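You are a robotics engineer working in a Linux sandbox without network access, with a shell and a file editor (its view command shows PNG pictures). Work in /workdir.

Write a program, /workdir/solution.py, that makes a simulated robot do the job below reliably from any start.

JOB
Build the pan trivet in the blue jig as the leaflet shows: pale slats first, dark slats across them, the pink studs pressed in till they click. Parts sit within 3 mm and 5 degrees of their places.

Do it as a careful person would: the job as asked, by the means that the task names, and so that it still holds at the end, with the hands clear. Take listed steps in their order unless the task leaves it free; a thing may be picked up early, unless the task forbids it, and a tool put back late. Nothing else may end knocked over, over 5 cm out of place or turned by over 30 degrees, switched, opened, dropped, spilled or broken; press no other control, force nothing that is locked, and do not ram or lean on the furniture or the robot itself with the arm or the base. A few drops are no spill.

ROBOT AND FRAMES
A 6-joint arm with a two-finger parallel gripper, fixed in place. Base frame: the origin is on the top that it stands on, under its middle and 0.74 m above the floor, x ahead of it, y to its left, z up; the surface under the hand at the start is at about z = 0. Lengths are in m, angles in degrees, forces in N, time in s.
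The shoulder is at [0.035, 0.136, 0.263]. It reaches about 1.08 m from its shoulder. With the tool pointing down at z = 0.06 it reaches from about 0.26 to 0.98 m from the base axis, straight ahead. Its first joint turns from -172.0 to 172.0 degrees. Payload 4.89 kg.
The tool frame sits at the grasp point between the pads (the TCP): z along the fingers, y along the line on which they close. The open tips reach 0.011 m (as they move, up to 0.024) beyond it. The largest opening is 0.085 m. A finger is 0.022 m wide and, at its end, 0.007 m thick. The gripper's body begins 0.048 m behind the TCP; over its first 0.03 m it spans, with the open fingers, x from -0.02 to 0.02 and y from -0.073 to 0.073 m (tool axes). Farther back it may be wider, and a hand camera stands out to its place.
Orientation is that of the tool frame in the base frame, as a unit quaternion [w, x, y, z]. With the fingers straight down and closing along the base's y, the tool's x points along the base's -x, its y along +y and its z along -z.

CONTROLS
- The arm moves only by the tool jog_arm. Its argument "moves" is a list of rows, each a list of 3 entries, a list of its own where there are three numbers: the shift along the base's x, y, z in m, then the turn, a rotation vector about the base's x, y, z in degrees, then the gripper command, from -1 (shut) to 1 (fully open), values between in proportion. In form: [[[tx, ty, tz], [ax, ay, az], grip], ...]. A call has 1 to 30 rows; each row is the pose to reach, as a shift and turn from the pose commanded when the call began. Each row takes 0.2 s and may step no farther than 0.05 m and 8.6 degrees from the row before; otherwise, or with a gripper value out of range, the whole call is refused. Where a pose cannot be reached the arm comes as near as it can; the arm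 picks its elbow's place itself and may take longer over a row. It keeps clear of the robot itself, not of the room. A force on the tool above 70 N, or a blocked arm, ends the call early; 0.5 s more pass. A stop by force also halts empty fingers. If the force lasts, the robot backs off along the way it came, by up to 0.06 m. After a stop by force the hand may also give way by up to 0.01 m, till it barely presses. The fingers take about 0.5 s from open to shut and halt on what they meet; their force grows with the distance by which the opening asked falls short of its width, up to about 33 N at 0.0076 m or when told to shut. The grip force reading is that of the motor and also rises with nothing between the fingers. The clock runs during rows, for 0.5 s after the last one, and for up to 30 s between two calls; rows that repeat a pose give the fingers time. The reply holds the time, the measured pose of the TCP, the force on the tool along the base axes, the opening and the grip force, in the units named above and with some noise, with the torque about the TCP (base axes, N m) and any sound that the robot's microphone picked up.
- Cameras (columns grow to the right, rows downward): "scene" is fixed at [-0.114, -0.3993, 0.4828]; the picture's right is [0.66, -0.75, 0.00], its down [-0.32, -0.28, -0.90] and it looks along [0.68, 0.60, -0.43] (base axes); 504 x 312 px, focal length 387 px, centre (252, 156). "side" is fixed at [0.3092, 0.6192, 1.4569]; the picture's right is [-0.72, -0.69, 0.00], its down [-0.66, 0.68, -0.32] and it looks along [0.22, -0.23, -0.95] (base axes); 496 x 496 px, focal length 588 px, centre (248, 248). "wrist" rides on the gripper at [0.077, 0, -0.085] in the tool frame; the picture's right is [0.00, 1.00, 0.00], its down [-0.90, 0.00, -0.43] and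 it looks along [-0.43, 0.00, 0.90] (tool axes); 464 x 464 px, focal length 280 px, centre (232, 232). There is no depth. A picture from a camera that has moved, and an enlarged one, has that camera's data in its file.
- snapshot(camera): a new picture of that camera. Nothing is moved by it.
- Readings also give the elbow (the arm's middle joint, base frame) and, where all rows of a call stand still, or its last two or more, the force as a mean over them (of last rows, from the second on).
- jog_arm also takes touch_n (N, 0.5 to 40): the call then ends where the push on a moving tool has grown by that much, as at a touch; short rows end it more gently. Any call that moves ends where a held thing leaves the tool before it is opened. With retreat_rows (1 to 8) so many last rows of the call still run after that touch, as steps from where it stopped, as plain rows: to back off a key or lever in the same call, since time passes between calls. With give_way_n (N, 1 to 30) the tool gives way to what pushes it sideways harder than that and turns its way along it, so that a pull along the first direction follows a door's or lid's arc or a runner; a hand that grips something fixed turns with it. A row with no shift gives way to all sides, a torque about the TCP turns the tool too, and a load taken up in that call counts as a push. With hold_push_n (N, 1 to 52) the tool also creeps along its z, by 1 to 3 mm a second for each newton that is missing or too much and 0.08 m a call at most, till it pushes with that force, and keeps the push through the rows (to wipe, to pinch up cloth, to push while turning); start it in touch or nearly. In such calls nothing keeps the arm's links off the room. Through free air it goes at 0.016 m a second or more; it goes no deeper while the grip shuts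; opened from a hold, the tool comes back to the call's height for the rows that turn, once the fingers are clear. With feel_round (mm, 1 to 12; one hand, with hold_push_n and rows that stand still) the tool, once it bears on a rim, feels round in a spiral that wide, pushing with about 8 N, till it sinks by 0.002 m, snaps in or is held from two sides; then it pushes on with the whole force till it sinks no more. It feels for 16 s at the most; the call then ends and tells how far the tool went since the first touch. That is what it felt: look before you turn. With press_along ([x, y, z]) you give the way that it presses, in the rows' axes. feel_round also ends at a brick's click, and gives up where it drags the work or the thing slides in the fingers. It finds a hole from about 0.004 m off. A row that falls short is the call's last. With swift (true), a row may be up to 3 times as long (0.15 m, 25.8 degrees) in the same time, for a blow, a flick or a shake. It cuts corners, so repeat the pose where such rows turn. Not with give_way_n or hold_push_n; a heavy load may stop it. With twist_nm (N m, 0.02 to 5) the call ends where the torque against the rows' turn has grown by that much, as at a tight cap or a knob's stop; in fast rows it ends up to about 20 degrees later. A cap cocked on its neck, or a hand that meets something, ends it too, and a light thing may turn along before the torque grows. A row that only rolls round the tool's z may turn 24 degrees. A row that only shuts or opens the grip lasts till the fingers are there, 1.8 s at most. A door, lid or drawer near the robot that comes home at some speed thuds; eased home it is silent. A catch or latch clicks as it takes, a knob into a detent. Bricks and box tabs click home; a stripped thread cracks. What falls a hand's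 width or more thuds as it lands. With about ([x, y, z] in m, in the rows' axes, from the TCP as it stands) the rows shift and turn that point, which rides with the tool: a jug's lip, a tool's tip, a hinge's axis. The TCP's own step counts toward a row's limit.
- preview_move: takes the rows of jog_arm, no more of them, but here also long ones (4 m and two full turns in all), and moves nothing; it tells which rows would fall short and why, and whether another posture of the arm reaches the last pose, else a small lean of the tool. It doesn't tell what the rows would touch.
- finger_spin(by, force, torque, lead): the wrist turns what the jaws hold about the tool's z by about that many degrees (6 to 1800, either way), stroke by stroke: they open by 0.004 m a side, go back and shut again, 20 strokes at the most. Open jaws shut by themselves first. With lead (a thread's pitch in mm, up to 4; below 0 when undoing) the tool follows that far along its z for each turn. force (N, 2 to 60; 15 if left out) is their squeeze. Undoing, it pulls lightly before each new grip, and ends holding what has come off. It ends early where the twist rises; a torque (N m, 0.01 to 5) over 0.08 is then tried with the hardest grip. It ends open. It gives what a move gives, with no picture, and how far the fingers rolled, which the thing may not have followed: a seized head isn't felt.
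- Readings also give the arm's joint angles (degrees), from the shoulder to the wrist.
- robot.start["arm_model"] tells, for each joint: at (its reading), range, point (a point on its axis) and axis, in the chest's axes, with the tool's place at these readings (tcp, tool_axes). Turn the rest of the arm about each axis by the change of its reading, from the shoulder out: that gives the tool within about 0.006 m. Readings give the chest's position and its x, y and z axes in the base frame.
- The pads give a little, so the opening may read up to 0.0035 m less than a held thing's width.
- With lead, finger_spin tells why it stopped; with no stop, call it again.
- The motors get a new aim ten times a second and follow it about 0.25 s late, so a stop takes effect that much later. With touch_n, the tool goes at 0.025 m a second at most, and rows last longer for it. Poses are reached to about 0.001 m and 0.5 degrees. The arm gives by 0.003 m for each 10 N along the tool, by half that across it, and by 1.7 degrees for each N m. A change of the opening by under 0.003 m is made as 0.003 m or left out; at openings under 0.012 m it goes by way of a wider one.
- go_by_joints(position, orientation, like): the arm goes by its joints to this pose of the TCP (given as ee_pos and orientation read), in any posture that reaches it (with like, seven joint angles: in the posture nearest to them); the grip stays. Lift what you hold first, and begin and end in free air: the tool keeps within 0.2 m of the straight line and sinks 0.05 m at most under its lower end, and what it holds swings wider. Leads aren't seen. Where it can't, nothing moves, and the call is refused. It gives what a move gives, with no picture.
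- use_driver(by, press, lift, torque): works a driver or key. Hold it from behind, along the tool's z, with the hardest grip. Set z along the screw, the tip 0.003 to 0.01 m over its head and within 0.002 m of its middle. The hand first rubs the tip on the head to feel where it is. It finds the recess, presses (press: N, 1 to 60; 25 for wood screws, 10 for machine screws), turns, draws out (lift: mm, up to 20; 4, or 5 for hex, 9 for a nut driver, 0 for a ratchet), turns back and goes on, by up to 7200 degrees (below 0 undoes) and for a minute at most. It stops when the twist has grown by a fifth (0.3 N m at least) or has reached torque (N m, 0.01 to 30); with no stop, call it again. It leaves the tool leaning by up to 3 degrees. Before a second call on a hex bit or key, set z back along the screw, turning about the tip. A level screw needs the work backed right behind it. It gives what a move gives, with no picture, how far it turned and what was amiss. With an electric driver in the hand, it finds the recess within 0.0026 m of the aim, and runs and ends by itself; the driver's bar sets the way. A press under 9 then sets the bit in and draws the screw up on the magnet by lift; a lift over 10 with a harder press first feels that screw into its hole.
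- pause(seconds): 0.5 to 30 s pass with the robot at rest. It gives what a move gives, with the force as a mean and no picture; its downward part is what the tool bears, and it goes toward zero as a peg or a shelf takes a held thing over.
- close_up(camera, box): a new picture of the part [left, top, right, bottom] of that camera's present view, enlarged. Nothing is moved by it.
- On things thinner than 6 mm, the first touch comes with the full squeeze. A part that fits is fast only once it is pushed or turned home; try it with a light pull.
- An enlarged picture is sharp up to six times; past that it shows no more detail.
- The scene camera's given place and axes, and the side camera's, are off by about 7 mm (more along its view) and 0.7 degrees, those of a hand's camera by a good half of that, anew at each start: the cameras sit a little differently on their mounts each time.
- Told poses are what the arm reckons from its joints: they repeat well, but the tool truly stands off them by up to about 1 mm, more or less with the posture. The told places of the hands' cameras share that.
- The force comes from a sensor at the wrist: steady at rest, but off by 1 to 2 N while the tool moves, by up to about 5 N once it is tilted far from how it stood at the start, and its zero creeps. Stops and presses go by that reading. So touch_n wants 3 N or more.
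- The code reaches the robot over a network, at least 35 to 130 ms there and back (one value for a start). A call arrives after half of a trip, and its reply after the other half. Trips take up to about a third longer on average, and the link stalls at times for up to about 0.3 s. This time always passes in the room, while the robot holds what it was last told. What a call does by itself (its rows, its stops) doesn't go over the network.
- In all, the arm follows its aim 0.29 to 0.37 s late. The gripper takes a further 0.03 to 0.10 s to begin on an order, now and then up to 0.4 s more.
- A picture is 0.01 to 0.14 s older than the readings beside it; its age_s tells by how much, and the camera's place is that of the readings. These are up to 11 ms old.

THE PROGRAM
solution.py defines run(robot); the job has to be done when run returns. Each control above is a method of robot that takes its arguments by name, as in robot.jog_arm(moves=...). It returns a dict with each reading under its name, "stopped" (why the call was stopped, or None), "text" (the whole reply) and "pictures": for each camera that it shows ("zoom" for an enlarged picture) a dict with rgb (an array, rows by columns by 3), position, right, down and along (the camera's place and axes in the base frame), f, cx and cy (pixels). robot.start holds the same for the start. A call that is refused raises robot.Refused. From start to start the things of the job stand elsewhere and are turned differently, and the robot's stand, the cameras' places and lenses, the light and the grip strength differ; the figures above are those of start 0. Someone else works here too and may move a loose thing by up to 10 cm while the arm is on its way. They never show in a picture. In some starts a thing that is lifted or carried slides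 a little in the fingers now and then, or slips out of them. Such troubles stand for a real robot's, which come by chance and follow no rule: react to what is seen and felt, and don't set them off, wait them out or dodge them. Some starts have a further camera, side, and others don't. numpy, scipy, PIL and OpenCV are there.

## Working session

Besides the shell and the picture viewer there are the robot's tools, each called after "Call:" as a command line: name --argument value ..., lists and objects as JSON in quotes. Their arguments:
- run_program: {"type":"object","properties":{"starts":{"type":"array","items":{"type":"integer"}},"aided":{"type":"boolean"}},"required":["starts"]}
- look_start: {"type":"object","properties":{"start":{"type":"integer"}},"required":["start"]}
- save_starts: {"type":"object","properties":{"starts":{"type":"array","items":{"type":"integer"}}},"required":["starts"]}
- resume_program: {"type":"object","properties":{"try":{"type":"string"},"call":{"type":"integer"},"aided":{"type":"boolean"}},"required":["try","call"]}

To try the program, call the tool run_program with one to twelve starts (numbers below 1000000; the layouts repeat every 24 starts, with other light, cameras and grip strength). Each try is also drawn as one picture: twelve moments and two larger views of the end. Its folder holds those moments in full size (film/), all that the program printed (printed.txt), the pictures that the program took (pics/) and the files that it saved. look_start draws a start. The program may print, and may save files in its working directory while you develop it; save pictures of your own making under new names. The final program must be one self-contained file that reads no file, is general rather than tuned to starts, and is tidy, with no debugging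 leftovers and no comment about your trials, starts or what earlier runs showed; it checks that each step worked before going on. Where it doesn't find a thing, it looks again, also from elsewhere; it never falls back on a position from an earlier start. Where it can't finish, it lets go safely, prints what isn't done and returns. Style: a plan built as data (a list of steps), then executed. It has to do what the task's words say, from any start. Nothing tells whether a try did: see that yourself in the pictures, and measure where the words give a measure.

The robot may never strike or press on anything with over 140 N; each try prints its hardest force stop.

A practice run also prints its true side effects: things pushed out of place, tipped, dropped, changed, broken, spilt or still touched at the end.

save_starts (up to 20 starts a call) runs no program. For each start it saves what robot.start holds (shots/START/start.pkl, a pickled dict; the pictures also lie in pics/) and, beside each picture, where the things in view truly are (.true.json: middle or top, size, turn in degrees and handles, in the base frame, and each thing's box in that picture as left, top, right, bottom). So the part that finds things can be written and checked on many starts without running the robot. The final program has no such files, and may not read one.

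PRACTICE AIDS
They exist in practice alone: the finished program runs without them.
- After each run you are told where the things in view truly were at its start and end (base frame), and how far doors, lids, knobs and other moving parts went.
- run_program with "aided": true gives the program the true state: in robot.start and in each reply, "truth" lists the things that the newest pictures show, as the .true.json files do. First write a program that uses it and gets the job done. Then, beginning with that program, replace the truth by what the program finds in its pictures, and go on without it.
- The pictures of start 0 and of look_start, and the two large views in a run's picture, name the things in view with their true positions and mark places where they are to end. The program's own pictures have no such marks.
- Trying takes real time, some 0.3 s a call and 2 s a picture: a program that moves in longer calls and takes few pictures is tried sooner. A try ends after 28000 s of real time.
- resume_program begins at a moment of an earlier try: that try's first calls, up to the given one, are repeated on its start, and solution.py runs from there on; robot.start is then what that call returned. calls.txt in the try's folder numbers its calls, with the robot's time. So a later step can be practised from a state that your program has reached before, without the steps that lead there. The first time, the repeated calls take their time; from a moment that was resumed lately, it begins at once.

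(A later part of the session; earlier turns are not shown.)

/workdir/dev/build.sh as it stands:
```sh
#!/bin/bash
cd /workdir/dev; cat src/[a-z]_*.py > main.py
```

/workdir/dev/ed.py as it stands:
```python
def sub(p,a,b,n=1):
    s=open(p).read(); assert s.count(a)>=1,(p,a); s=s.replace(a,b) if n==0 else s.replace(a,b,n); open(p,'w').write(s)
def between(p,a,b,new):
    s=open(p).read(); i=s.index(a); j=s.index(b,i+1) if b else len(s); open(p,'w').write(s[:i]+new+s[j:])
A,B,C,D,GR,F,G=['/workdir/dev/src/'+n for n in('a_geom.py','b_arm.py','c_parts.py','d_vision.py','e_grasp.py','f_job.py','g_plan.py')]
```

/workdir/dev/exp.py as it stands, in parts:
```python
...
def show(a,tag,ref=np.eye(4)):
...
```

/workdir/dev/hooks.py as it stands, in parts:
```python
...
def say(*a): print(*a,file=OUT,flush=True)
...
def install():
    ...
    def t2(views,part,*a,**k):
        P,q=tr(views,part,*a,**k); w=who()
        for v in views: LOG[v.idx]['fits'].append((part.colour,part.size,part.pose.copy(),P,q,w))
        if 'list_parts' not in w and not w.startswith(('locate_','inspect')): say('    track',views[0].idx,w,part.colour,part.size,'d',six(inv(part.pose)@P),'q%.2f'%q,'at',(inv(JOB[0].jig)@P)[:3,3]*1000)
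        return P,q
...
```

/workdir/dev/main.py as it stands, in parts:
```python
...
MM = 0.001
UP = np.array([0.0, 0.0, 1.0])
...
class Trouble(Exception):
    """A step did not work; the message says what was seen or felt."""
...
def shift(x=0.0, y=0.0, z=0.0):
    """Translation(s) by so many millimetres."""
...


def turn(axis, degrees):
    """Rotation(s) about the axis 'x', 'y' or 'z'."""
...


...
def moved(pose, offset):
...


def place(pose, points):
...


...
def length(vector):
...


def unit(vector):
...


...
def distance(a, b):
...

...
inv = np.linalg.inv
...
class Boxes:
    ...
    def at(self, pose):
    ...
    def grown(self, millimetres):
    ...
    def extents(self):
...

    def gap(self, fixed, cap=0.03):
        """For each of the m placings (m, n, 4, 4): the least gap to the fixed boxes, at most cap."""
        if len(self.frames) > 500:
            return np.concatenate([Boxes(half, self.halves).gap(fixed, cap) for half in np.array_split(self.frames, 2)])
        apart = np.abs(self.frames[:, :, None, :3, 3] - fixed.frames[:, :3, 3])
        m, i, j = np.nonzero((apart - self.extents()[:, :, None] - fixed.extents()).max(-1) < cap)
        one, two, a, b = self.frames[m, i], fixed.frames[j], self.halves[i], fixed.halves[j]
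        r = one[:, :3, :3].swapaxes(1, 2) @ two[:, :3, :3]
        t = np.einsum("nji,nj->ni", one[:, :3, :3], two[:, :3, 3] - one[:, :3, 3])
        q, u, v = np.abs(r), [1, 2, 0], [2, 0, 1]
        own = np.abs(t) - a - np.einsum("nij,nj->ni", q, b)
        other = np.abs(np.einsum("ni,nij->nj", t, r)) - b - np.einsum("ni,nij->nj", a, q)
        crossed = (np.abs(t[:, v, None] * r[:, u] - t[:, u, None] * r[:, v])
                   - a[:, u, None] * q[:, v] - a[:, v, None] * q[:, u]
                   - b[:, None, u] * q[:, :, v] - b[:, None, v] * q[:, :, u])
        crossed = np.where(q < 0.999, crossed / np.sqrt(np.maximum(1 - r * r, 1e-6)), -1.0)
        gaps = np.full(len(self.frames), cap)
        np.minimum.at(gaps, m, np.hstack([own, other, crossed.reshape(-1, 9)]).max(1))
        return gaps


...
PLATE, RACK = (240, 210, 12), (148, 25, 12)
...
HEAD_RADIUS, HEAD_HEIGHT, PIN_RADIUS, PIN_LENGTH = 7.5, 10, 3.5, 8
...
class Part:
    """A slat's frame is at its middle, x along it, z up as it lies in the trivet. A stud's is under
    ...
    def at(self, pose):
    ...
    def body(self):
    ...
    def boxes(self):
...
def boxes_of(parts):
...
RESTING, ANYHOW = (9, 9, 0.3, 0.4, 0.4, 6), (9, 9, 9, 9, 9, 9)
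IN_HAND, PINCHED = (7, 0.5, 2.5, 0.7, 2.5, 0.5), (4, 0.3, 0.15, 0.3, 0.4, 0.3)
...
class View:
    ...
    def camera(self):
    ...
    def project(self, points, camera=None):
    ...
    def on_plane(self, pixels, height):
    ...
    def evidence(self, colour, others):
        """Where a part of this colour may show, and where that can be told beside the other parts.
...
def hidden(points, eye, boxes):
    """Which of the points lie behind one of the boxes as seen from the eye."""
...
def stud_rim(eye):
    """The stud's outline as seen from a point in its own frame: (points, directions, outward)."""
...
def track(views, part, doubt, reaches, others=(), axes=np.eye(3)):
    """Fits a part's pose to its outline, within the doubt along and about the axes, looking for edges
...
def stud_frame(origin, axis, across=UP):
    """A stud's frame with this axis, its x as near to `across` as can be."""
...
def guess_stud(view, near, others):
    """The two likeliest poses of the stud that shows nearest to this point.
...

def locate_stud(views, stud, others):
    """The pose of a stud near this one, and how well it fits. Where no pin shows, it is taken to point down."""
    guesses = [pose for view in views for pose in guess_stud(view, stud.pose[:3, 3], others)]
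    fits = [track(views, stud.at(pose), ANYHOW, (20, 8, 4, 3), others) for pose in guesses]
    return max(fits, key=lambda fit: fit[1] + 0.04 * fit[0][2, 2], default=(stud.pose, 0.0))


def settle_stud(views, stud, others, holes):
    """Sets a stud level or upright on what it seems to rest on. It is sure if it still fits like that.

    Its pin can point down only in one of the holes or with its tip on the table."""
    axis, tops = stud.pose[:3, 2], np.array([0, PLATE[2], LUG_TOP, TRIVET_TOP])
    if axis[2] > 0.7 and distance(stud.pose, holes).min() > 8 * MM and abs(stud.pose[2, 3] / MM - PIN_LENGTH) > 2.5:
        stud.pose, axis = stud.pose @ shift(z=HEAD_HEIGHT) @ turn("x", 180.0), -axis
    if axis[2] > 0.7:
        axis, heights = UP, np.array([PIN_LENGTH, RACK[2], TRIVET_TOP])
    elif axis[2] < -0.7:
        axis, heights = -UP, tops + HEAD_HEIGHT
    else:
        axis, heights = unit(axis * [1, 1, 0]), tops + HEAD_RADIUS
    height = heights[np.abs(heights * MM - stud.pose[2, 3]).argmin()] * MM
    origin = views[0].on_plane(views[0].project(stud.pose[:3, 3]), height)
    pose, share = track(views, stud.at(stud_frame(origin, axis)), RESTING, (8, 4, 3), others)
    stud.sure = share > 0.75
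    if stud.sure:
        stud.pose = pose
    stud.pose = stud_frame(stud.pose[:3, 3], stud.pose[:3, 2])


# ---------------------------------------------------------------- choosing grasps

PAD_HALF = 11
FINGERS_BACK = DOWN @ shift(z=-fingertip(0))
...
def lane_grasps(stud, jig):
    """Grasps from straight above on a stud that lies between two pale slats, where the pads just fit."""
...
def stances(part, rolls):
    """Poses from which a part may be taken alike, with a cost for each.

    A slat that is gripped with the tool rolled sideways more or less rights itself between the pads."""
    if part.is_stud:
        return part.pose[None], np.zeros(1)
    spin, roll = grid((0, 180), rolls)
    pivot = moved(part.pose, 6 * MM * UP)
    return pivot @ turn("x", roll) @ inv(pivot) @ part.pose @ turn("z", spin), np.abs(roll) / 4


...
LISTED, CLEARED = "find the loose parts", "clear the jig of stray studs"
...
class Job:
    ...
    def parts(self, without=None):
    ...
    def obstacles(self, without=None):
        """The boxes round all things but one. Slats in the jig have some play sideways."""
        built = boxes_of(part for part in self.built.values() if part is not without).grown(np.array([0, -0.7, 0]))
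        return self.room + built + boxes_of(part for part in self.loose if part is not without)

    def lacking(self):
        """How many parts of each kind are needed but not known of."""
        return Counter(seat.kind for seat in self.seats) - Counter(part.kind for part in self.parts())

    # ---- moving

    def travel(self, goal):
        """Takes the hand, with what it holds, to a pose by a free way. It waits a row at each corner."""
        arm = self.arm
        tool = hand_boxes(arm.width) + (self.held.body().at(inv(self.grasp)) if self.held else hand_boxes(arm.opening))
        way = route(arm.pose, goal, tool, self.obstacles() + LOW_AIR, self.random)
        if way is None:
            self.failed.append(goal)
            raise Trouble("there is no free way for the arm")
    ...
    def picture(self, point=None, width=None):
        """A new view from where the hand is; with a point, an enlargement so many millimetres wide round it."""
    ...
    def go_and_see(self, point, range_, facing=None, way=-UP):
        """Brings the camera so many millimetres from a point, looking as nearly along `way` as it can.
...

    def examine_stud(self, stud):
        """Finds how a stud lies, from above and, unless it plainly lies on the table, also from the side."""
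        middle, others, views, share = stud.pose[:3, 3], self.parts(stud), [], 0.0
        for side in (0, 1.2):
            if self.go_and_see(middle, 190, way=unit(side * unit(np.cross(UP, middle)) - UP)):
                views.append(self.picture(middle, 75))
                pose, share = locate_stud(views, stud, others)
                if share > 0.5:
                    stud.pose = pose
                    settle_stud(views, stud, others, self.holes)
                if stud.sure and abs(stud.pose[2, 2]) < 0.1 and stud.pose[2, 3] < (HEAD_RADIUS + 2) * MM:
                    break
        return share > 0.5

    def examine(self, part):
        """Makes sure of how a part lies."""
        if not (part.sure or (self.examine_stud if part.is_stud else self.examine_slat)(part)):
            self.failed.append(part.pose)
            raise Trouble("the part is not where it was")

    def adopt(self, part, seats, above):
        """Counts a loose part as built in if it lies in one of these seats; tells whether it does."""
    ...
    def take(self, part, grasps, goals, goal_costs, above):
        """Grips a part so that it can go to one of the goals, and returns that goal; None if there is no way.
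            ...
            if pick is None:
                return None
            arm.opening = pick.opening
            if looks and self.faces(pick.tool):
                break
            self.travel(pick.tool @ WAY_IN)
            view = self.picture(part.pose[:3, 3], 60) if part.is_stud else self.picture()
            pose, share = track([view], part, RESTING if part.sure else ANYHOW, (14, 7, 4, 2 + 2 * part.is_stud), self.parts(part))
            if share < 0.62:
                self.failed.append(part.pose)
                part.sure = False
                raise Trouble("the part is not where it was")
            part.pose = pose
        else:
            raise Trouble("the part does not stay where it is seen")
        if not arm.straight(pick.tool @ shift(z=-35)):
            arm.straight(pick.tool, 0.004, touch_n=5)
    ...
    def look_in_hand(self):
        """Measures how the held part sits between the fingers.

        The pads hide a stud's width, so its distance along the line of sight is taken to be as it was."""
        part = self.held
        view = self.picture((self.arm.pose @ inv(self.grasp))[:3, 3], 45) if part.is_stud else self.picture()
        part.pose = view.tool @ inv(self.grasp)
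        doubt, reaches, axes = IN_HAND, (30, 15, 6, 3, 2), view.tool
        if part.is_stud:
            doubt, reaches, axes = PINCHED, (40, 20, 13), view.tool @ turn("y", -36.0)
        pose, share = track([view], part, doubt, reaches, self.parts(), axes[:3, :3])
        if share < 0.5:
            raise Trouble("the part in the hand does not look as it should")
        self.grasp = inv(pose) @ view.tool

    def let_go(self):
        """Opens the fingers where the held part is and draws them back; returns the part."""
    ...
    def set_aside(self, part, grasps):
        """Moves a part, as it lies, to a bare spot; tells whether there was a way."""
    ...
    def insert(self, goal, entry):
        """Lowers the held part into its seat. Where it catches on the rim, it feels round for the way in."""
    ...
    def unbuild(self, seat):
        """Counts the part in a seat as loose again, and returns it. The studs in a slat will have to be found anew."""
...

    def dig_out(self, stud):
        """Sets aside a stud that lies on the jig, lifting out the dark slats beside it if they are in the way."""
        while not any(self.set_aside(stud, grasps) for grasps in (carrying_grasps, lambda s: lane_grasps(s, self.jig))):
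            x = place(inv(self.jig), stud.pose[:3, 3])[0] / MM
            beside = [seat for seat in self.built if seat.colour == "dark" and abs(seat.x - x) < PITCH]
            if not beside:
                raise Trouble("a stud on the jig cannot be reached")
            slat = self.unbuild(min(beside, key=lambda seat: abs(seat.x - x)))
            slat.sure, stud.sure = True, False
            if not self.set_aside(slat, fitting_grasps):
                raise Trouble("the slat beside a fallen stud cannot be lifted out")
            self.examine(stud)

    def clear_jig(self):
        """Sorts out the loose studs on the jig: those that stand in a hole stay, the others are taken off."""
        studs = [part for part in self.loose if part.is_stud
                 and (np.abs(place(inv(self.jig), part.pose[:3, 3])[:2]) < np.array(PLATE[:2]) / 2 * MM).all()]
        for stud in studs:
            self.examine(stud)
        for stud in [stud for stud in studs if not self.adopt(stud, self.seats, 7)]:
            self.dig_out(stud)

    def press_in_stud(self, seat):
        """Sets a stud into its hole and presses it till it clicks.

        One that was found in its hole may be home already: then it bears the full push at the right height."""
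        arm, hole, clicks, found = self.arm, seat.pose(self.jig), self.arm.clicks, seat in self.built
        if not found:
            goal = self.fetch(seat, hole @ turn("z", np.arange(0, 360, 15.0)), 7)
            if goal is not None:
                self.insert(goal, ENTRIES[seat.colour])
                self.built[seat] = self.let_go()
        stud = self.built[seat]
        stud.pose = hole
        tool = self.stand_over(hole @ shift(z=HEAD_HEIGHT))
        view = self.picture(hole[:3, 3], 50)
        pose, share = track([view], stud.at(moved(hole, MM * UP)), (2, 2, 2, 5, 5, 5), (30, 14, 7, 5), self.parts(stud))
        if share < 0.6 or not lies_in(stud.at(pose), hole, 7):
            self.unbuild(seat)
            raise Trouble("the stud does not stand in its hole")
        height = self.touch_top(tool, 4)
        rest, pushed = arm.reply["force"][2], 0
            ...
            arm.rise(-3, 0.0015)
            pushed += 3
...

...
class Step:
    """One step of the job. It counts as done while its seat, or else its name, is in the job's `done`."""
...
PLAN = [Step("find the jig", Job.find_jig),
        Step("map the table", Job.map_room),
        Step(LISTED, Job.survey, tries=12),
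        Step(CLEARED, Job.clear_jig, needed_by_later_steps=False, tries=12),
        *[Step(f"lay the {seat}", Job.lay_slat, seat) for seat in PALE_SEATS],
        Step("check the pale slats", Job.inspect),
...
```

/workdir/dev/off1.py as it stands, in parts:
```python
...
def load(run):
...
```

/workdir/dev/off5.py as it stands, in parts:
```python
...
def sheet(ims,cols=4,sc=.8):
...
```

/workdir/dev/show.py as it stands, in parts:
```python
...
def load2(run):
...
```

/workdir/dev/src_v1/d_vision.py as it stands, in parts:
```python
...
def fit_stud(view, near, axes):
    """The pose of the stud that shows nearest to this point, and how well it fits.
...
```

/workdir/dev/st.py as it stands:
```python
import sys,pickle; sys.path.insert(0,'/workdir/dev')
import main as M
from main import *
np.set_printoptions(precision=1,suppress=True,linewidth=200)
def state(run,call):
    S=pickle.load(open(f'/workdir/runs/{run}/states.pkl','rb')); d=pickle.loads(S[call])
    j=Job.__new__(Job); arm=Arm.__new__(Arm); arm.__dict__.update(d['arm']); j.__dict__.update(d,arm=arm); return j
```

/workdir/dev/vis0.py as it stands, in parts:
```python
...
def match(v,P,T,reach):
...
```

```bash
cd /workdir/dev; cp -r src src_v2; cat > e1.py <<'E'
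from ed import *
between(D,'def locate_stud(',None,'''def locate_stud(views, stud, others):
    """The pose of a stud near this one, and how well it fits.

    One view tells little about the distance, so with a second one several distances are tried."""
    guesses = [pose for view in views for pose in guess_stud(view, stud.pose[:3, 3], others)]
    if len(views) > 1:
        guesses += [moved(pose, unit(pose[:3, 3] - views[0].camera[:3, 3]) * far * MM) for pose in guesses[:2] for far in (4, 8)]
    fits = [track(views, stud.at(pose), ANYHOW, (20, 8, 4, 3), others) for pose in guesses]
    return max(fits, key=lambda fit: fit[1], default=(stud.pose, 0.0))


def settle_stud(views, stud, others, ground, holes):
    """Tries a stud level, or upright either way, on the ground under it. It is sure if it fits well like that.

    Where the pin does not show, it is likelier to point down at a hole and up elsewhere."""
    head = place(stud.pose, HEAD_HEIGHT / 2 * MM * UP)
    axis, at_hole = stud.pose[:3, 2], length(holes[:, :2, 3] - head[:2]).min() < 4 * MM
    if abs(axis[2]) < 0.7:
        rests = [(unit(axis * [1, 1, 0]), HEAD_RADIUS, 0)]
    else:
        rests = [(UP, PIN_LENGTH, -0.02), (-UP, HEAD_HEIGHT, 0)] + [(UP, 0, 0.06)] * int(at_hole)
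    fits = []
    for (axis, height, bonus), top in itertools.product(rests, {ground.top_under(head, near) for near in (0, 5)}):
        middle = views[0].on_plane(views[0].project(head), top + (height + axis[2] * HEAD_HEIGHT / 2) * MM)
        pose, share = track(views, stud.at(stud_frame(middle - axis * HEAD_HEIGHT / 2 * MM, axis)), RESTING, (8, 4, 3), others)
        fits.append((share + bonus, pose))
    score, pose = max(fits, key=lambda fit: fit[0])
    stud.sure = score > 0.75
    if stud.sure:
        stud.pose = pose
    stud.pose = stud_frame(stud.pose[:3, 3], stud.pose[:3, 2])
''')
sub(A,'''    def gap(self, fixed''','''    def top_under(self, point, near):
        """The height of the highest of these level boxes that lies under a point or so many millimetres beside it."""
        local = np.einsum("nji,nj->ni", self.frames[:, :3, :3], (point - self.frames[:, :3, 3]) * [1, 1, 0])
        tops = self.frames[:, 2, 3] + self.extents()[:, 2]
        return tops[(np.abs(local) < self.halves + near * MM).all(1) & (tops < point[2] + 10 * MM)].max(initial=0)

    def gap(self, fixed''')
sub(F,'settle_stud(views, stud, others, self.holes)','settle_stud(views, stud, others, self.obstacles(without=stud), self.holes)')
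sub(F,'for side in (0, 1.2):','for side in (0, 1):')
sub(F,'''        doubt, reaches, axes = IN_HAND, (30, 15, 6, 3, 2), view.tool
        if part.is_stud:
            doubt, reaches, axes = PINCHED, (40, 20, 13), view.tool @ turn("y", -36.0)
        pose, share = track([view], part, doubt, reaches, self.parts(), axes[:3, :3])
''','''        if part.is_stud:
            pose, share = track([view], part, PINCHED, (40, 20, 13), axes=(view.tool @ turn("y", -36.0))[:3, :3])
        else:
            pose, share = track([view], part, IN_HAND, (30, 15, 6, 3, 2), self.parts(), view.tool[:3, :3])
''')
E
python3 e1.py; ./build.sh; cat > t.py <<'E'
import sys,glob,os,re,time; sys.path.insert(0,'/workdir/dev')
from show import *
from st import state
import main as M
np.set_printoptions(precision=1,suppress=True,linewidth=200)
for run in sys.argv[1:]:
    L,V,eye,S=load2(run); J=S['jig']; ST=pickle.load(open(f'/workdir/runs/{run}/states.pkl','rb'))
    call=0
    for line in open(f'/workdir/runs/{run}/trace.txt'):
        if line.startswith('STEP'): call=int(line.split()[-1])
        m=re.match(r"\s+examined (\d+) \('pink', 0\) \[([^\]]*)\] z \[([^\]]*)\] (\w+) (\w+)",line)
        if not m: continue
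        i=int(m[1]); old=np.array(m[2].split(),float)[:3]; 
        idx=[i-1,i] if 'examine_stud' in L[i-1]['tag'] and any(f[5].startswith('locate') and any(np.array_equal(f[2],g[2]) for g in L[i]['fits']) for f in L[i-1]['fits']) else [i]
        j=state(run,call); c=[p for p in j.loose if p.is_stud]
        P=J@shift(*old); stud=min(c,key=lambda p:distance(p.pose,P)) if c else None
        if stud is None or distance(stud.pose,P)>0.03: stud=Part('pink',0,P)
        others=j.parts(stud); views=[]; t=time.time()
        for k in idx:
            views.append(V[k]); pose,share=locate_stud(views,stud,others)
            if share>0.5: stud.pose=pose; settle_stud(views,stud,others,j.obstacles(without=stud),j.holes)
        new=(inv(J)@stud.pose)[:3,3]*1000
        if np.abs(new-old).max()>0.6 or not stud.sure or (abs(stud.pose[2,2]-float(m[3].split()[2]))>0.3): print(run,idx,old,m[3].split()[2],m[4],m[5],'->',new,'%.1f'%stud.pose[2,2],stud.sure,'%.2f'%share,'t%.1f'%(time.time()-t))
E
cd ..; python3 dev/t.py 028_start11 028_start9
```

```text
028_start11 [61, 62] [ 57.2 -17.1  28. ] -1. True False -> [ 57.1 -17.2  20.3] 1.0 True 0.83 t0.6
028_start11 [68, 69] [ 57.2 -17.1  35.1] -1. False True -> [ 57.  -17.1  20.2] 1.0 True 0.82 t0.7
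028_start11 [76, 77] [ 57.1 -17.1  35.4] -1. False True -> [ 56.7 -17.4  20.1] 1.0 False 0.76 t0.6
028_start11 [78, 79] [39.3 60.8 43.3] -1. True True -> [39.3 60.8 34.2] 1.0 True 1.00 t0.7
028_start11 [81, 82] [ 56.9 -17.   28.5] -1. True True -> [ 56.8 -17.1  19.7] 1.0 True 0.91 t0.7
028_start11 [88, 89] [ 57.  -17.   28.8] -1. True True -> [ 56.9 -17.   20.3] 1.0 True 0.91 t0.7
028_start11 [90, 91] [39.4 60.6 43.5] -1. True True -> [39.4 60.5 34.4] 1.0 True 1.00 t0.7
028_start11 [97, 98] [ 57.2 -17.2  30.5] -1. False True -> [ 56.7 -17.5  20.6] 1.0 False 0.85 t0.7
028_start11 [106, 107] [ 57.1 -17.   28.8] -1. True True -> [ 57. -17.  20.] 1.0 True 0.92 t0.6
028_start11 [113, 114] [ 57.3 -17.2  29.4] -1. False True -> [ 57.  -17.   19.6] 1.0 True 0.85 t0.6
028_start11 [120, 121] [ 57.  -17.2  29.2] -1. True True -> [ 57.  -17.2  20.4] 1.0 True 0.91 t0.7
028_start11 [127, 128] [ 57.  -17.   28.2] -1. True True -> [ 57.  -17.   19.4] 1.0 True 0.92 t0.7
028_start11 [134, 135] [ 56.9 -17.1  28.7] -1. True True -> [ 56.8 -17.2  20.1] 1.0 True 0.90 t0.6
028_start11 [141, 142] [ 57.1 -17.2  28.9] -1. True True -> [ 57.  -17.2  20.3] 1.0 True 0.90 t0.6
028_start11 [148, 149] [ 57.1 -17.   28.5] -1. True True -> [ 56.9 -17.1  20.1] 1.0 True 0.91 t0.7
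028_start11 [186, 187] [ 57.3 -17.1  34.5] -1. False True -> [ 56.8 -16.7  19.6] 1.0 False 0.75 t0.6
028_start11 [197, 198] [ 57.  -17.3  29.8] -1. False True -> [ 56.9 -17.2  20.1] 1.0 True 0.81 t0.6
028_start11 [204, 205] [ 57.1 -17.4  35.1] -1. False True -> [ 57.  -17.4  20.5] 1.0 True 0.77 t0.7
028_start11 [212, 213] [ 57.1 -17.   28. ] -1. True False -> [ 56.9 -16.7  24.7] 1.0 False 0.55 t0.7
028_start11 [219, 220] [ 57.  -16.9  28. ] -1. True False -> [ 56.9 -17.   20. ] 1.0 True 0.76 t0.7
028_start11 [226, 227] [ 57.  -17.1  28. ] -1. True False -> [ 57.  -17.1  20.2] 1.0 True 0.52 t0.7
028_start11 [233, 234] [ 56.9 -17.2  28. ] -1. True False -> [ 57.  -17.2  22.6] -1.0 True 0.50 t0.6
028_start11 [240, 241] [ 57.7 -17.3  29.2] -1. False True -> [ 56.7 -17.1  20.2] 1.0 False 0.69 t0.7
028_start11 [247, 248] [ 57.1 -17.1  28. ] -1. True False -> [ 57.2 -17.1  34.4] -1.0 False 0.51 t0.8
028_start11 [254, 255] [ 57.  -17.1  28. ] -1. True False -> [ 57.1 -17.1  22.6] -1.0 True 0.46 t0.6
028_start11 [261, 262] [ 57.1 -17.1  33.7] -1. False True -> [ 57.  -17.   19.6] 1.0 True 0.78 t0.6
028_start11 [268, 269] [ 56.9 -17.2  34.2] -1. False True -> [ 56.6 -16.7  19.6] 1.0 False 0.78 t0.6
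028_start11 [275, 276] [ 57.2 -17.   28. ] -1. True False -> [ 57.2 -17.   20. ] 1.0 True 0.40 t0.6
028_start9 [61, 62] [ 59.8 -20.3  28. ] -1. True False -> [ 60.1 -20.5  19.8] 1.0 False 0.72 t0.5
028_start9 [68, 69] [ 59.9 -20.   38.2] -1. False True -> [ 60.2 -20.5  20.3] 1.0 False 0.77 t0.6
028_start9 [76, 77] [ 59.8 -20.1  37.2] -1. False True -> [ 60.4 -20.2  20. ] 1.0 False 0.75 t0.7
028_start9 [84, 85] [ 59.8 -20.3  37.9] -1. False True -> [ 60.2 -20.6  19.6] 1.0 False 0.68 t0.7
028_start9 [92, 93] [ 59.9 -20.4  28. ] -1. True False -> [ 59.9 -20.3  25.8] -1.0 False 0.74 t0.6
028_start9 [99, 100] [ 59.9 -20.1  38. ] -1. False True -> [ 60.2 -20.5  20. ] 1.0 False 0.72 t0.7
028_start9 [107, 108] [ 59.8 -20.   28. ] -1. True False -> [ 59.8 -20.   25.6] -1.0 False 0.69 t0.7
028_start9 [114, 115] [ 59.9 -20.   36.4] -1. False True -> [ 60.4 -20.4  20.5] 1.0 False 0.66 t0.7
028_start9 [117, 118] [ 60.3 -20.3  36.3] -1. False True -> [ 60.1 -20.2  20.1] 1.0 True 0.82 t0.7
028_start9 [120, 121] [ 59.6 -20.3  37.7] -1. False True -> [ 59.9 -20.3  19.7] 1.0 True 0.88 t0.7
028_start9 [129, 130] [ 59.8 -20.3  28.7] -1. True True -> [ 59.9 -20.3  20. ] 1.0 True 0.93 t0.7
028_start9 [186, 187] [ 21.1 -60.5  28. ] -1. True False -> [ 21.5 -60.7  20. ] 1.0 False 0.75 t0.6
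028_start9 [193, 194] [ 20.7 -60.3  35.6] -1. False True -> [ 20.7 -60.5  27.9] -1.0 True 0.74 t0.7
028_start9 [196, 197] [ 21.  -60.3  29.6] -1. False True -> [ 21.3 -60.4  20.1] 1.0 False 0.74 t0.6
028_start9 [248, 249] [-99.2 -20.5  27.4] -1. False True -> [-99.2 -20.5  22.1] -1.0 True 0.92 t0.7
```

```bash
cd /workdir; cat > dev/t2.py <<'E'
import sys; sys.path.insert(0,'/workdir/dev')
from show import *
from st import state
ims=[]
for run,call,xy,idx in (('028_start11',301,(57,-17.1),(234,255,276,248)),('028_start9',282,(59.9,-20.3),(93,108))):
    L,V,eye,S=load2(run); ST=pickle.load(open(f'/workdir/runs/{run}/states.pkl','rb')); j=state(run,max(c for c in ST if c<=call))
    stud=Part('pink',0,S['jig']@shift(*xy,20)); others=list(j.built.values())
    for i in idx:
        im=(255*(L[i]['pic']['rgb']/255.)**0.6).astype(np.uint8); a=im.copy(); m,cl=V[i].evidence('pink',others)
        cs=cv2.findContours(m.astype(np.uint8),cv2.RETR_EXTERNAL,cv2.CHAIN_APPROX_NONE)[0]; cv2.drawContours(a,cs,-1,(255,255,0),1)
        eye_=place(inv(stud.pose),V[i].camera[:3,3]); rim=np.array(stud_rim(eye_)); pts=place(stud.pose,rim[0]); h=hidden(pts,V[i].camera[:3,3],boxes_of(others).grown(-0.5))
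        for p,hh in zip(V[i].project(pts),h): cv2.circle(a,tuple(int(x) for x in p),2,(0,0,255) if hh else (0,255,0),-1)
        c=V[i].project(stud.pose[:3,3]).astype(int); ims.append(cv2.resize(a[max(c[1]-120,0):c[1]+120,max(c[0]-120,0):c[0]+120],(464,464)))
sheet(ims,3,0.9)
E
python3 dev/t2.py
```

```text
(no output)
```

View /workdir/dev/a.png

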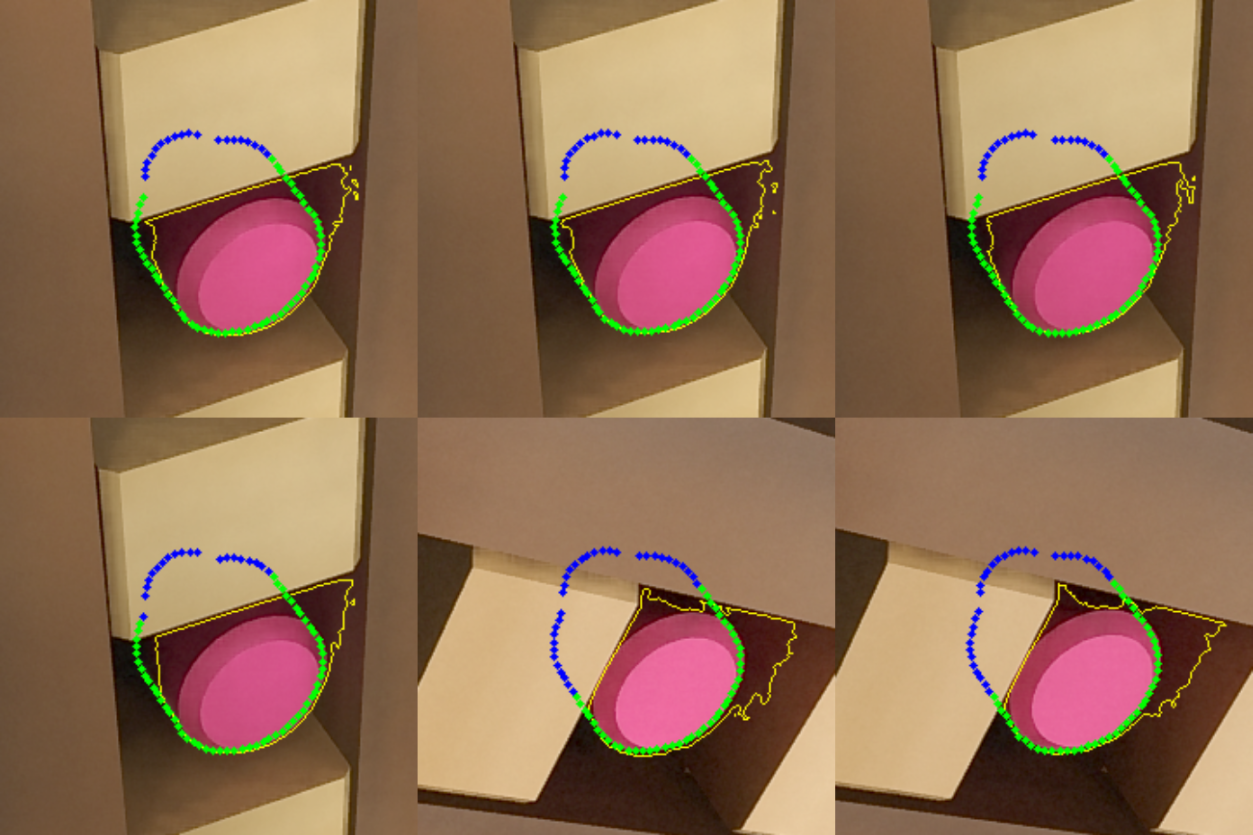

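```bash
cd /workdir/dev; cat > e1.py <<'E'
from ed import *
sub(D,'''def settle_stud(views, stud, others, ground, holes):
    """Tries a stud level, or upright either way, on the ground under it. It is sure if it fits well like that.
''','''def settle_stud(views, stud, others, ground, holes, least):
    """Tries a stud level, or upright either way, on the ground under it. It is sure if it fits at least so well.
''')
sub(D,'stud.sure = score > 0.75','stud.sure = score > least')
between(F,'    def examine_stud(','    def examine(','''    def examine_stud(self, stud):
        """Finds how a stud lies, from above and, unless it plainly lies on the table, also from the side."""
        middle, others, views, found = stud.pose[:3, 3], self.parts(stud), [], False
        for side in (0, 1):
            if self.go_and_see(middle, 190, way=unit(side * unit(np.cross(UP, middle)) - UP)):
                views.append(self.picture(middle, 75))
                pose, share = locate_stud(views, stud, others)
                if share > 0.55:
                    stud.pose, found = pose, True
                if found:
                    settle_stud(views, stud, others, self.obstacles(without=stud), self.holes, 0.8 * max(share, 0.5))
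                if stud.sure and abs(stud.pose[2, 2]) < 0.1 and stud.pose[2, 3] < (HEAD_RADIUS + 2) * MM:
                    break
        return found

''')
sub(F,'''    # ---- moving
''','''    def on_jig(self, part):
        return (np.abs(place(inv(self.jig), part.pose[:3, 3])[:2]) < np.array(PLATE[:2]) / 2 * MM).all()

    # ---- moving
''')
sub(F,'if share < 0.62:','if share < (0.4 if self.on_jig(part) else 0.62):')
between(F,'    def dig_out(','    def press_in_stud(','''    def dig_out(self, stud):
        """Sets aside a stud that lies on the jig, lifting out the dark slats beside it if they are in the way."""
        while not any(self.set_aside(stud, grasps) for grasps in (carrying_grasps, lambda s: lane_grasps(s, self.jig))):
            gaps = {part: stud.body().at(stud.pose[None]).gap(part.boxes())[0] for part in self.parts() if part.colour == "dark"}
            if min(gaps.values(), default=np.inf) > 0.02:
                raise Trouble("a stud on the jig cannot be reached")
            slat, stud.sure = min(gaps, key=gaps.get), False
            for seat in [seat for seat, part in self.built.items() if part is slat]:
                self.unbuild(seat).sure = True
            self.examine(slat)
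            if not self.set_aside(slat, fitting_grasps):
                raise Trouble("the slat beside a fallen stud cannot be lifted out")
            self.examine(stud)

    def clear_jig(self):
        """Sorts out the loose studs on the jig: those that stand in a hole stay, the others are taken off."""
        studs = [part for part in self.loose if part.is_stud and self.on_jig(part)]
        for stud in studs:
            self.examine(stud)
        for stud in [stud for stud in studs if not self.adopt(stud, self.seats, 7)]:
            self.dig_out(stud)

''')
sub('/workdir/dev/t.py','''            if share>0.5: stud.pose=pose; settle_stud(views,stud,others,j.obstacles(without=stud),j.holes)''','''            if share>0.55: stud.pose=pose; found=True
            if found: settle_stud(views,stud,others,j.obstacles(without=stud),j.holes,0.8*max(share,0.5))''')
sub('/workdir/dev/t.py','views=[]; t=','views=[]; found=False; t=')
E
python3 e1.py; ./build.sh; cd ..; cp dev/t.py dev/studs.py; python3 dev/studs.py 028_start11 028_start9 | awk '{print}' | grep -v " 1.0 True"; echo; python3 dev/studs.py $(ls runs | grep "^02[67]_" | while read r; do [ -f runs/$r/log.pkl ] && echo $r; done)
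```

```text
028_start9 [61, 62] [ 59.8 -20.3  28. ] -1. True False -> [ 59.7 -20.3  22.8] -1.0 True 0.72 t0.7
028_start9 [68, 69] [ 59.9 -20.   38.2] -1. False True -> [ 60.  -20.2  22.7] -1.0 True 0.77 t0.7
028_start9 [84, 85] [ 59.8 -20.3  37.9] -1. False True -> [ 59.9 -20.4  22.8] -1.0 True 0.68 t0.7
028_start9 [92, 93] [ 59.9 -20.4  28. ] -1. True False -> [ 59.9 -20.4  22.7] -1.0 True 0.74 t0.7
028_start9 [99, 100] [ 59.9 -20.1  38. ] -1. False True -> [ 59.9 -20.3  22.8] -1.0 True 0.72 t0.7
028_start9 [107, 108] [ 59.8 -20.   28. ] -1. True False -> [ 59.9 -20.   22.7] -1.0 True 0.69 t0.7
028_start9 [114, 115] [ 59.9 -20.   36.4] -1. False True -> [ 60.  -20.2  22.7] -1.0 True 0.66 t0.7
028_start9 [193, 194] [ 20.7 -60.3  35.6] -1. False True -> [ 20.7 -60.5  27.9] -1.0 True 0.74 t0.7
028_start9 [196, 197] [ 21.  -60.3  29.6] -1. False True -> [ 21.  -60.3  28. ] -1.0 True 0.74 t0.6
028_start9 [248, 249] [-99.2 -20.5  27.4] -1. False True -> [-99.2 -20.5  22.1] -1.0 True 0.92 t0.5

027_start21 [83, 84] [-104.1  -22.5   21.9] -1. True True -> [-104.1  -22.5   21.9] -1.0 False 0.85 t0.8
027_start21 [90, 91] [-104.   -22.6   21.7] -1. True True -> [-104.   -22.6   21.6] -1.0 False 0.87 t0.8
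027_start21 [97, 98] [-104.1  -22.6   21.6] -1. True True -> [-104.1  -22.6   21.4] -1.0 False 0.86 t0.8
027_start21 [104, 105] [-104.   -22.8   21.9] -1. True True -> [-104.   -22.7   21.7] -1.0 False 0.88 t0.8
027_start21 [111, 112] [-104.   -22.8   22.1] -1. True True -> [-104.   -22.8   22.1] -1.0 False 0.90 t0.6
027_start21 [118, 119] [-104.   -22.7   22.1] -1. True True -> [-104.   -22.7   22.1] -1.0 False 0.86 t0.6
027_start21 [125, 126] [-104.1  -22.5   21.9] -1. True True -> [-104.1  -22.5   21.8] -1.0 False 0.91 t0.7
```

```bash
cd /workdir/dev; cat > e1.py <<'E'
from ed import *
sub(D,'def locate_stud(','''def fit_stud(views, stud, doubt, reaches, others):
    """Fits a stud's pose, and rates it with each view counting alike, however little of the stud it would show."""
    pose = track(views, stud, doubt, reaches, others)[0]
    return pose, np.mean([track([view], stud.at(pose), np.full(6, 0.01), (3,), others)[1] for view in views])


def locate_stud(''')
sub(D,'fits = [track(views, stud.at(pose), ANYHOW, (20, 8, 4, 3), others) for pose in guesses]','fits = [fit_stud(views, stud.at(pose), ANYHOW, (20, 8, 4, 3), others) for pose in guesses]')
sub(D,'''        pose, share = track(views, stud.at(stud_frame(middle - axis * HEAD_HEIGHT / 2 * MM, axis)), RESTING, (8, 4, 3), others)
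''','''        resting = stud.at(stud_frame(middle - axis * HEAD_HEIGHT / 2 * MM, axis))
        pose, share = fit_stud(views, resting, RESTING, (8, 4, 3), others)
''')
sub('/workdir/dev/hooks.py',"not w.startswith(('locate_','inspect'))","not w.startswith(('locate_','inspect','fit_stud'))")
E
python3 e1.py; ./build.sh; cd ..; python3 dev/studs.py 028_start11 028_start9 | cut -c1-150; echo; python3 dev/studs.py $(ls runs | grep "^02[67]_" | grep -v start21 | while read r; do [ -f runs/$r/log.pkl ] && echo $r; done)
```

```text
028_start11 [61, 62] [ 57.2 -17.1  28. ] -1. True False -> [ 57.1 -17.2  20.3] 1.0 True 0.81 t0.9
028_start11 [68, 69] [ 57.2 -17.1  35.1] -1. False True -> [ 57.  -17.1  20.2] 1.0 True 0.79 t0.9
028_start11 [76, 77] [ 57.1 -17.1  35.4] -1. False True -> [ 57.  -17.1  20.1] 1.0 True 0.78 t0.9
028_start11 [78, 79] [39.3 60.8 43.3] -1. True True -> [39.3 60.8 34.2] 1.0 True 1.00 t1.0
028_start11 [81, 82] [ 56.9 -17.   28.5] -1. True True -> [ 56.8 -17.1  19.7] 1.0 True 0.87 t0.8
028_start11 [88, 89] [ 57.  -17.   28.8] -1. True True -> [ 56.9 -17.   20.3] 1.0 True 0.90 t0.8
028_start11 [90, 91] [39.4 60.6 43.5] -1. True True -> [39.4 60.5 34.4] 1.0 True 1.00 t0.9
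028_start11 [97, 98] [ 57.2 -17.2  30.5] -1. False True -> [ 56.9 -17.3  20.4] 1.0 True 0.83 t1.0
028_start11 [106, 107] [ 57.1 -17.   28.8] -1. True True -> [ 57. -17.  20.] 1.0 True 0.91 t1.0
028_start11 [113, 114] [ 57.3 -17.2  29.4] -1. False True -> [ 57.  -17.   19.6] 1.0 True 0.86 t1.0
028_start11 [120, 121] [ 57.  -17.2  29.2] -1. True True -> [ 57.  -17.2  20.4] 1.0 True 0.90 t0.8
028_start11 [127, 128] [ 57.  -17.   28.2] -1. True True -> [ 57.  -17.   19.4] 1.0 True 0.92 t0.9
028_start11 [134, 135] [ 56.9 -17.1  28.7] -1. True True -> [ 56.8 -17.2  20.1] 1.0 True 0.89 t0.9
028_start11 [141, 142] [ 57.1 -17.2  28.9] -1. True True -> [ 57.  -17.2  20.3] 1.0 True 0.89 t0.8
028_start11 [148, 149] [ 57.1 -17.   28.5] -1. True True -> [ 56.9 -17.1  20.1] 1.0 True 0.89 t0.9
028_start11 [186, 187] [ 57.3 -17.1  34.5] -1. False True -> [ 57.1 -17.   19.9] 1.0 True 0.75 t0.9
028_start11 [197, 198] [ 57.  -17.3  29.8] -1. False True -> [ 56.9 -17.2  20.1] 1.0 True 0.78 t0.9
028_start11 [204, 205] [ 57.1 -17.4  35.1] -1. False True -> [ 57.  -17.4  20.5] 1.0 True 0.77 t1.0
028_start11 [212, 213] [ 57.1 -17.   28. ] -1. True False -> [ 57.  -17.   19.8] 1.0 True 0.57 t1.0
028_start11 [219, 220] [ 57.  -16.9  28. ] -1. True False -> [ 56.9 -17.   20. ] 1.0 True 0.73 t0.9
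028_start11 [226, 227] [ 57.  -17.1  28. ] -1. True False -> [ 57.  -17.1  20.2] 1.0 True 0.56 t1.0
028_start11 [233, 234] [ 56.9 -17.2  28. ] -1. True False -> [ 56.9 -17.2  20.3] 1.0 True 0.51 t1.1
028_start11 [240, 241] [ 57.7 -17.3  29.2] -1. False True -> [ 57.1 -17.1  20.3] 1.0 True 0.74 t1.0
028_start11 [247, 248] [ 57.1 -17.1  28. ] -1. True False -> [ 57.  -17.1  20.2] 1.0 True 0.53 t1.2
028_start11 [254, 255] [ 57.  -17.1  28. ] -1. True False -> [ 57.  -17.2  20. ] 1.0 True 0.52 t0.9
028_start11 [261, 262] [ 57.1 -17.1  33.7] -1. False True -> [ 57.  -17.   19.6] 1.0 True 0.76 t1.0
028_start11 [268, 269] [ 56.9 -17.2  34.2] -1. False True -> [ 56.8 -17.1  20. ] 1.0 True 0.75 t1.0
028_start11 [275, 276] [ 57.2 -17.   28. ] -1. True False -> [ 57.1 -17.1  20. ] 1.0 True 0.46 t1.0
028_start9 [61, 62] [ 59.8 -20.3  28. ] -1. True False -> [ 60.1 -20.5  19.8] 1.0 False 0.64 t0.9
028_start9 [68, 69] [ 59.9 -20.   38.2] -1. False True -> [ 59.9 -20.2  20.2] 1.0 True 0.68 t0.9
028_start9 [76, 77] [ 59.8 -20.1  37.2] -1. False True -> [ 59.8 -20.2  19.7] 1.0 True 0.66 t0.8
028_start9 [84, 85] [ 59.8 -20.3  37.9] -1. False True -> [ 60.3 -20.7  19.6] 1.0 False 0.64 t0.8
028_start9 [92, 93] [ 59.9 -20.4  28. ] -1. True False -> [ 60.3 -20.6  20.1] 1.0 False 0.65 t0.8
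028_start9 [99, 100] [ 59.9 -20.1  38. ] -1. False True -> [ 59.9 -20.3  22.8] -1.0 True 0.50 t0.8
028_start9 [107, 108] [ 59.8 -20.   28. ] -1. True False -> [ 59.8 -20.   22.7] -1.0 True 0.50 t0.8
028_start9 [114, 115] [ 59.9 -20.   36.4] -1. False True -> [ 60.  -20.2  22.7] -1.0 True 0.50 t0.8
028_start9 [117, 118] [ 60.3 -20.3  36.3] -1. False True -> [ 60.1 -20.2  20.1] 1.0 True 0.78 t0.9
028_start9 [120, 121] [ 59.6 -20.3  37.7] -1. False True -> [ 59.9 -20.3  19.7] 1.0 True 0.86 t1.0
028_start9 [129, 130] [ 59.8 -20.3  28.7] -1. True True -> [ 59.9 -20.4  20. ] 1.0 True 0.92 t0.9
028_start9 [193, 194] [ 20.7 -60.3  35.6] -1. False True -> [ 20.7 -60.5  27.9] -1.0 True 0.50 t0.9
028_start9 [196, 197] [ 21.  -60.3  29.6] -1. False True -> [ 21.  -60.3  28.4] -1.0 True 0.50 t0.8
028_start9 [248, 249] [-99.2 -20.5  27.4] -1. False True -> [-99.2 -20.5  22.1] -1.0 True 0.82 t0.8
```

```bash
cd /workdir; cat > dev/exp6.py <<'E'
# drops studs into the trivet on purpose, then lets the job go on
import sys; sys.path.insert(0,'/workdir/dev')
import hooks, main as M
from main import *
def dropper(k):
    def mess(job):
        rng=np.random.default_rng(int(abs(job.jig[0,3])*1e5)+k)
        x,y=[(60,20),(20,60),(100,20),(60,60)][k]; x*=rng.choice([-1,1]); y*=rng.choice([-1,1])
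        part=min([p for p in job.loose if p.is_stud and not job.on_jig(p)],key=lambda p:distance(p.pose,job.jig)+rng.uniform(0,.2))
        job.examine(part)
        rest=max(part.rests(),key=lambda r:r[2,:3]@part.pose[2,:3])
        goals=job.jig@shift(x,y,52)@turn('z',np.arange(0,360,45.)+rng.uniform(0,45))@turn('y',rng.uniform(15,35))@rest
        goal=job.take(part,carrying_grasps,goals,rng.uniform(0,2,8),2)
        hooks.say('   MESS',x,y,goal is not None)
        if goal is not None: job.travel(goal@job.grasp); job.let_go()
        job.done-={LISTED,CLEARED}
    return Step('mess %d'%k,mess,tries=2,needed_by_later_steps=False)
n=len(M.PLAN)
for k in (3,2,1,0): M.PLAN.insert(n-5+k,dropper(k))
run=hooks.run
E
```

```text
(no output)
```

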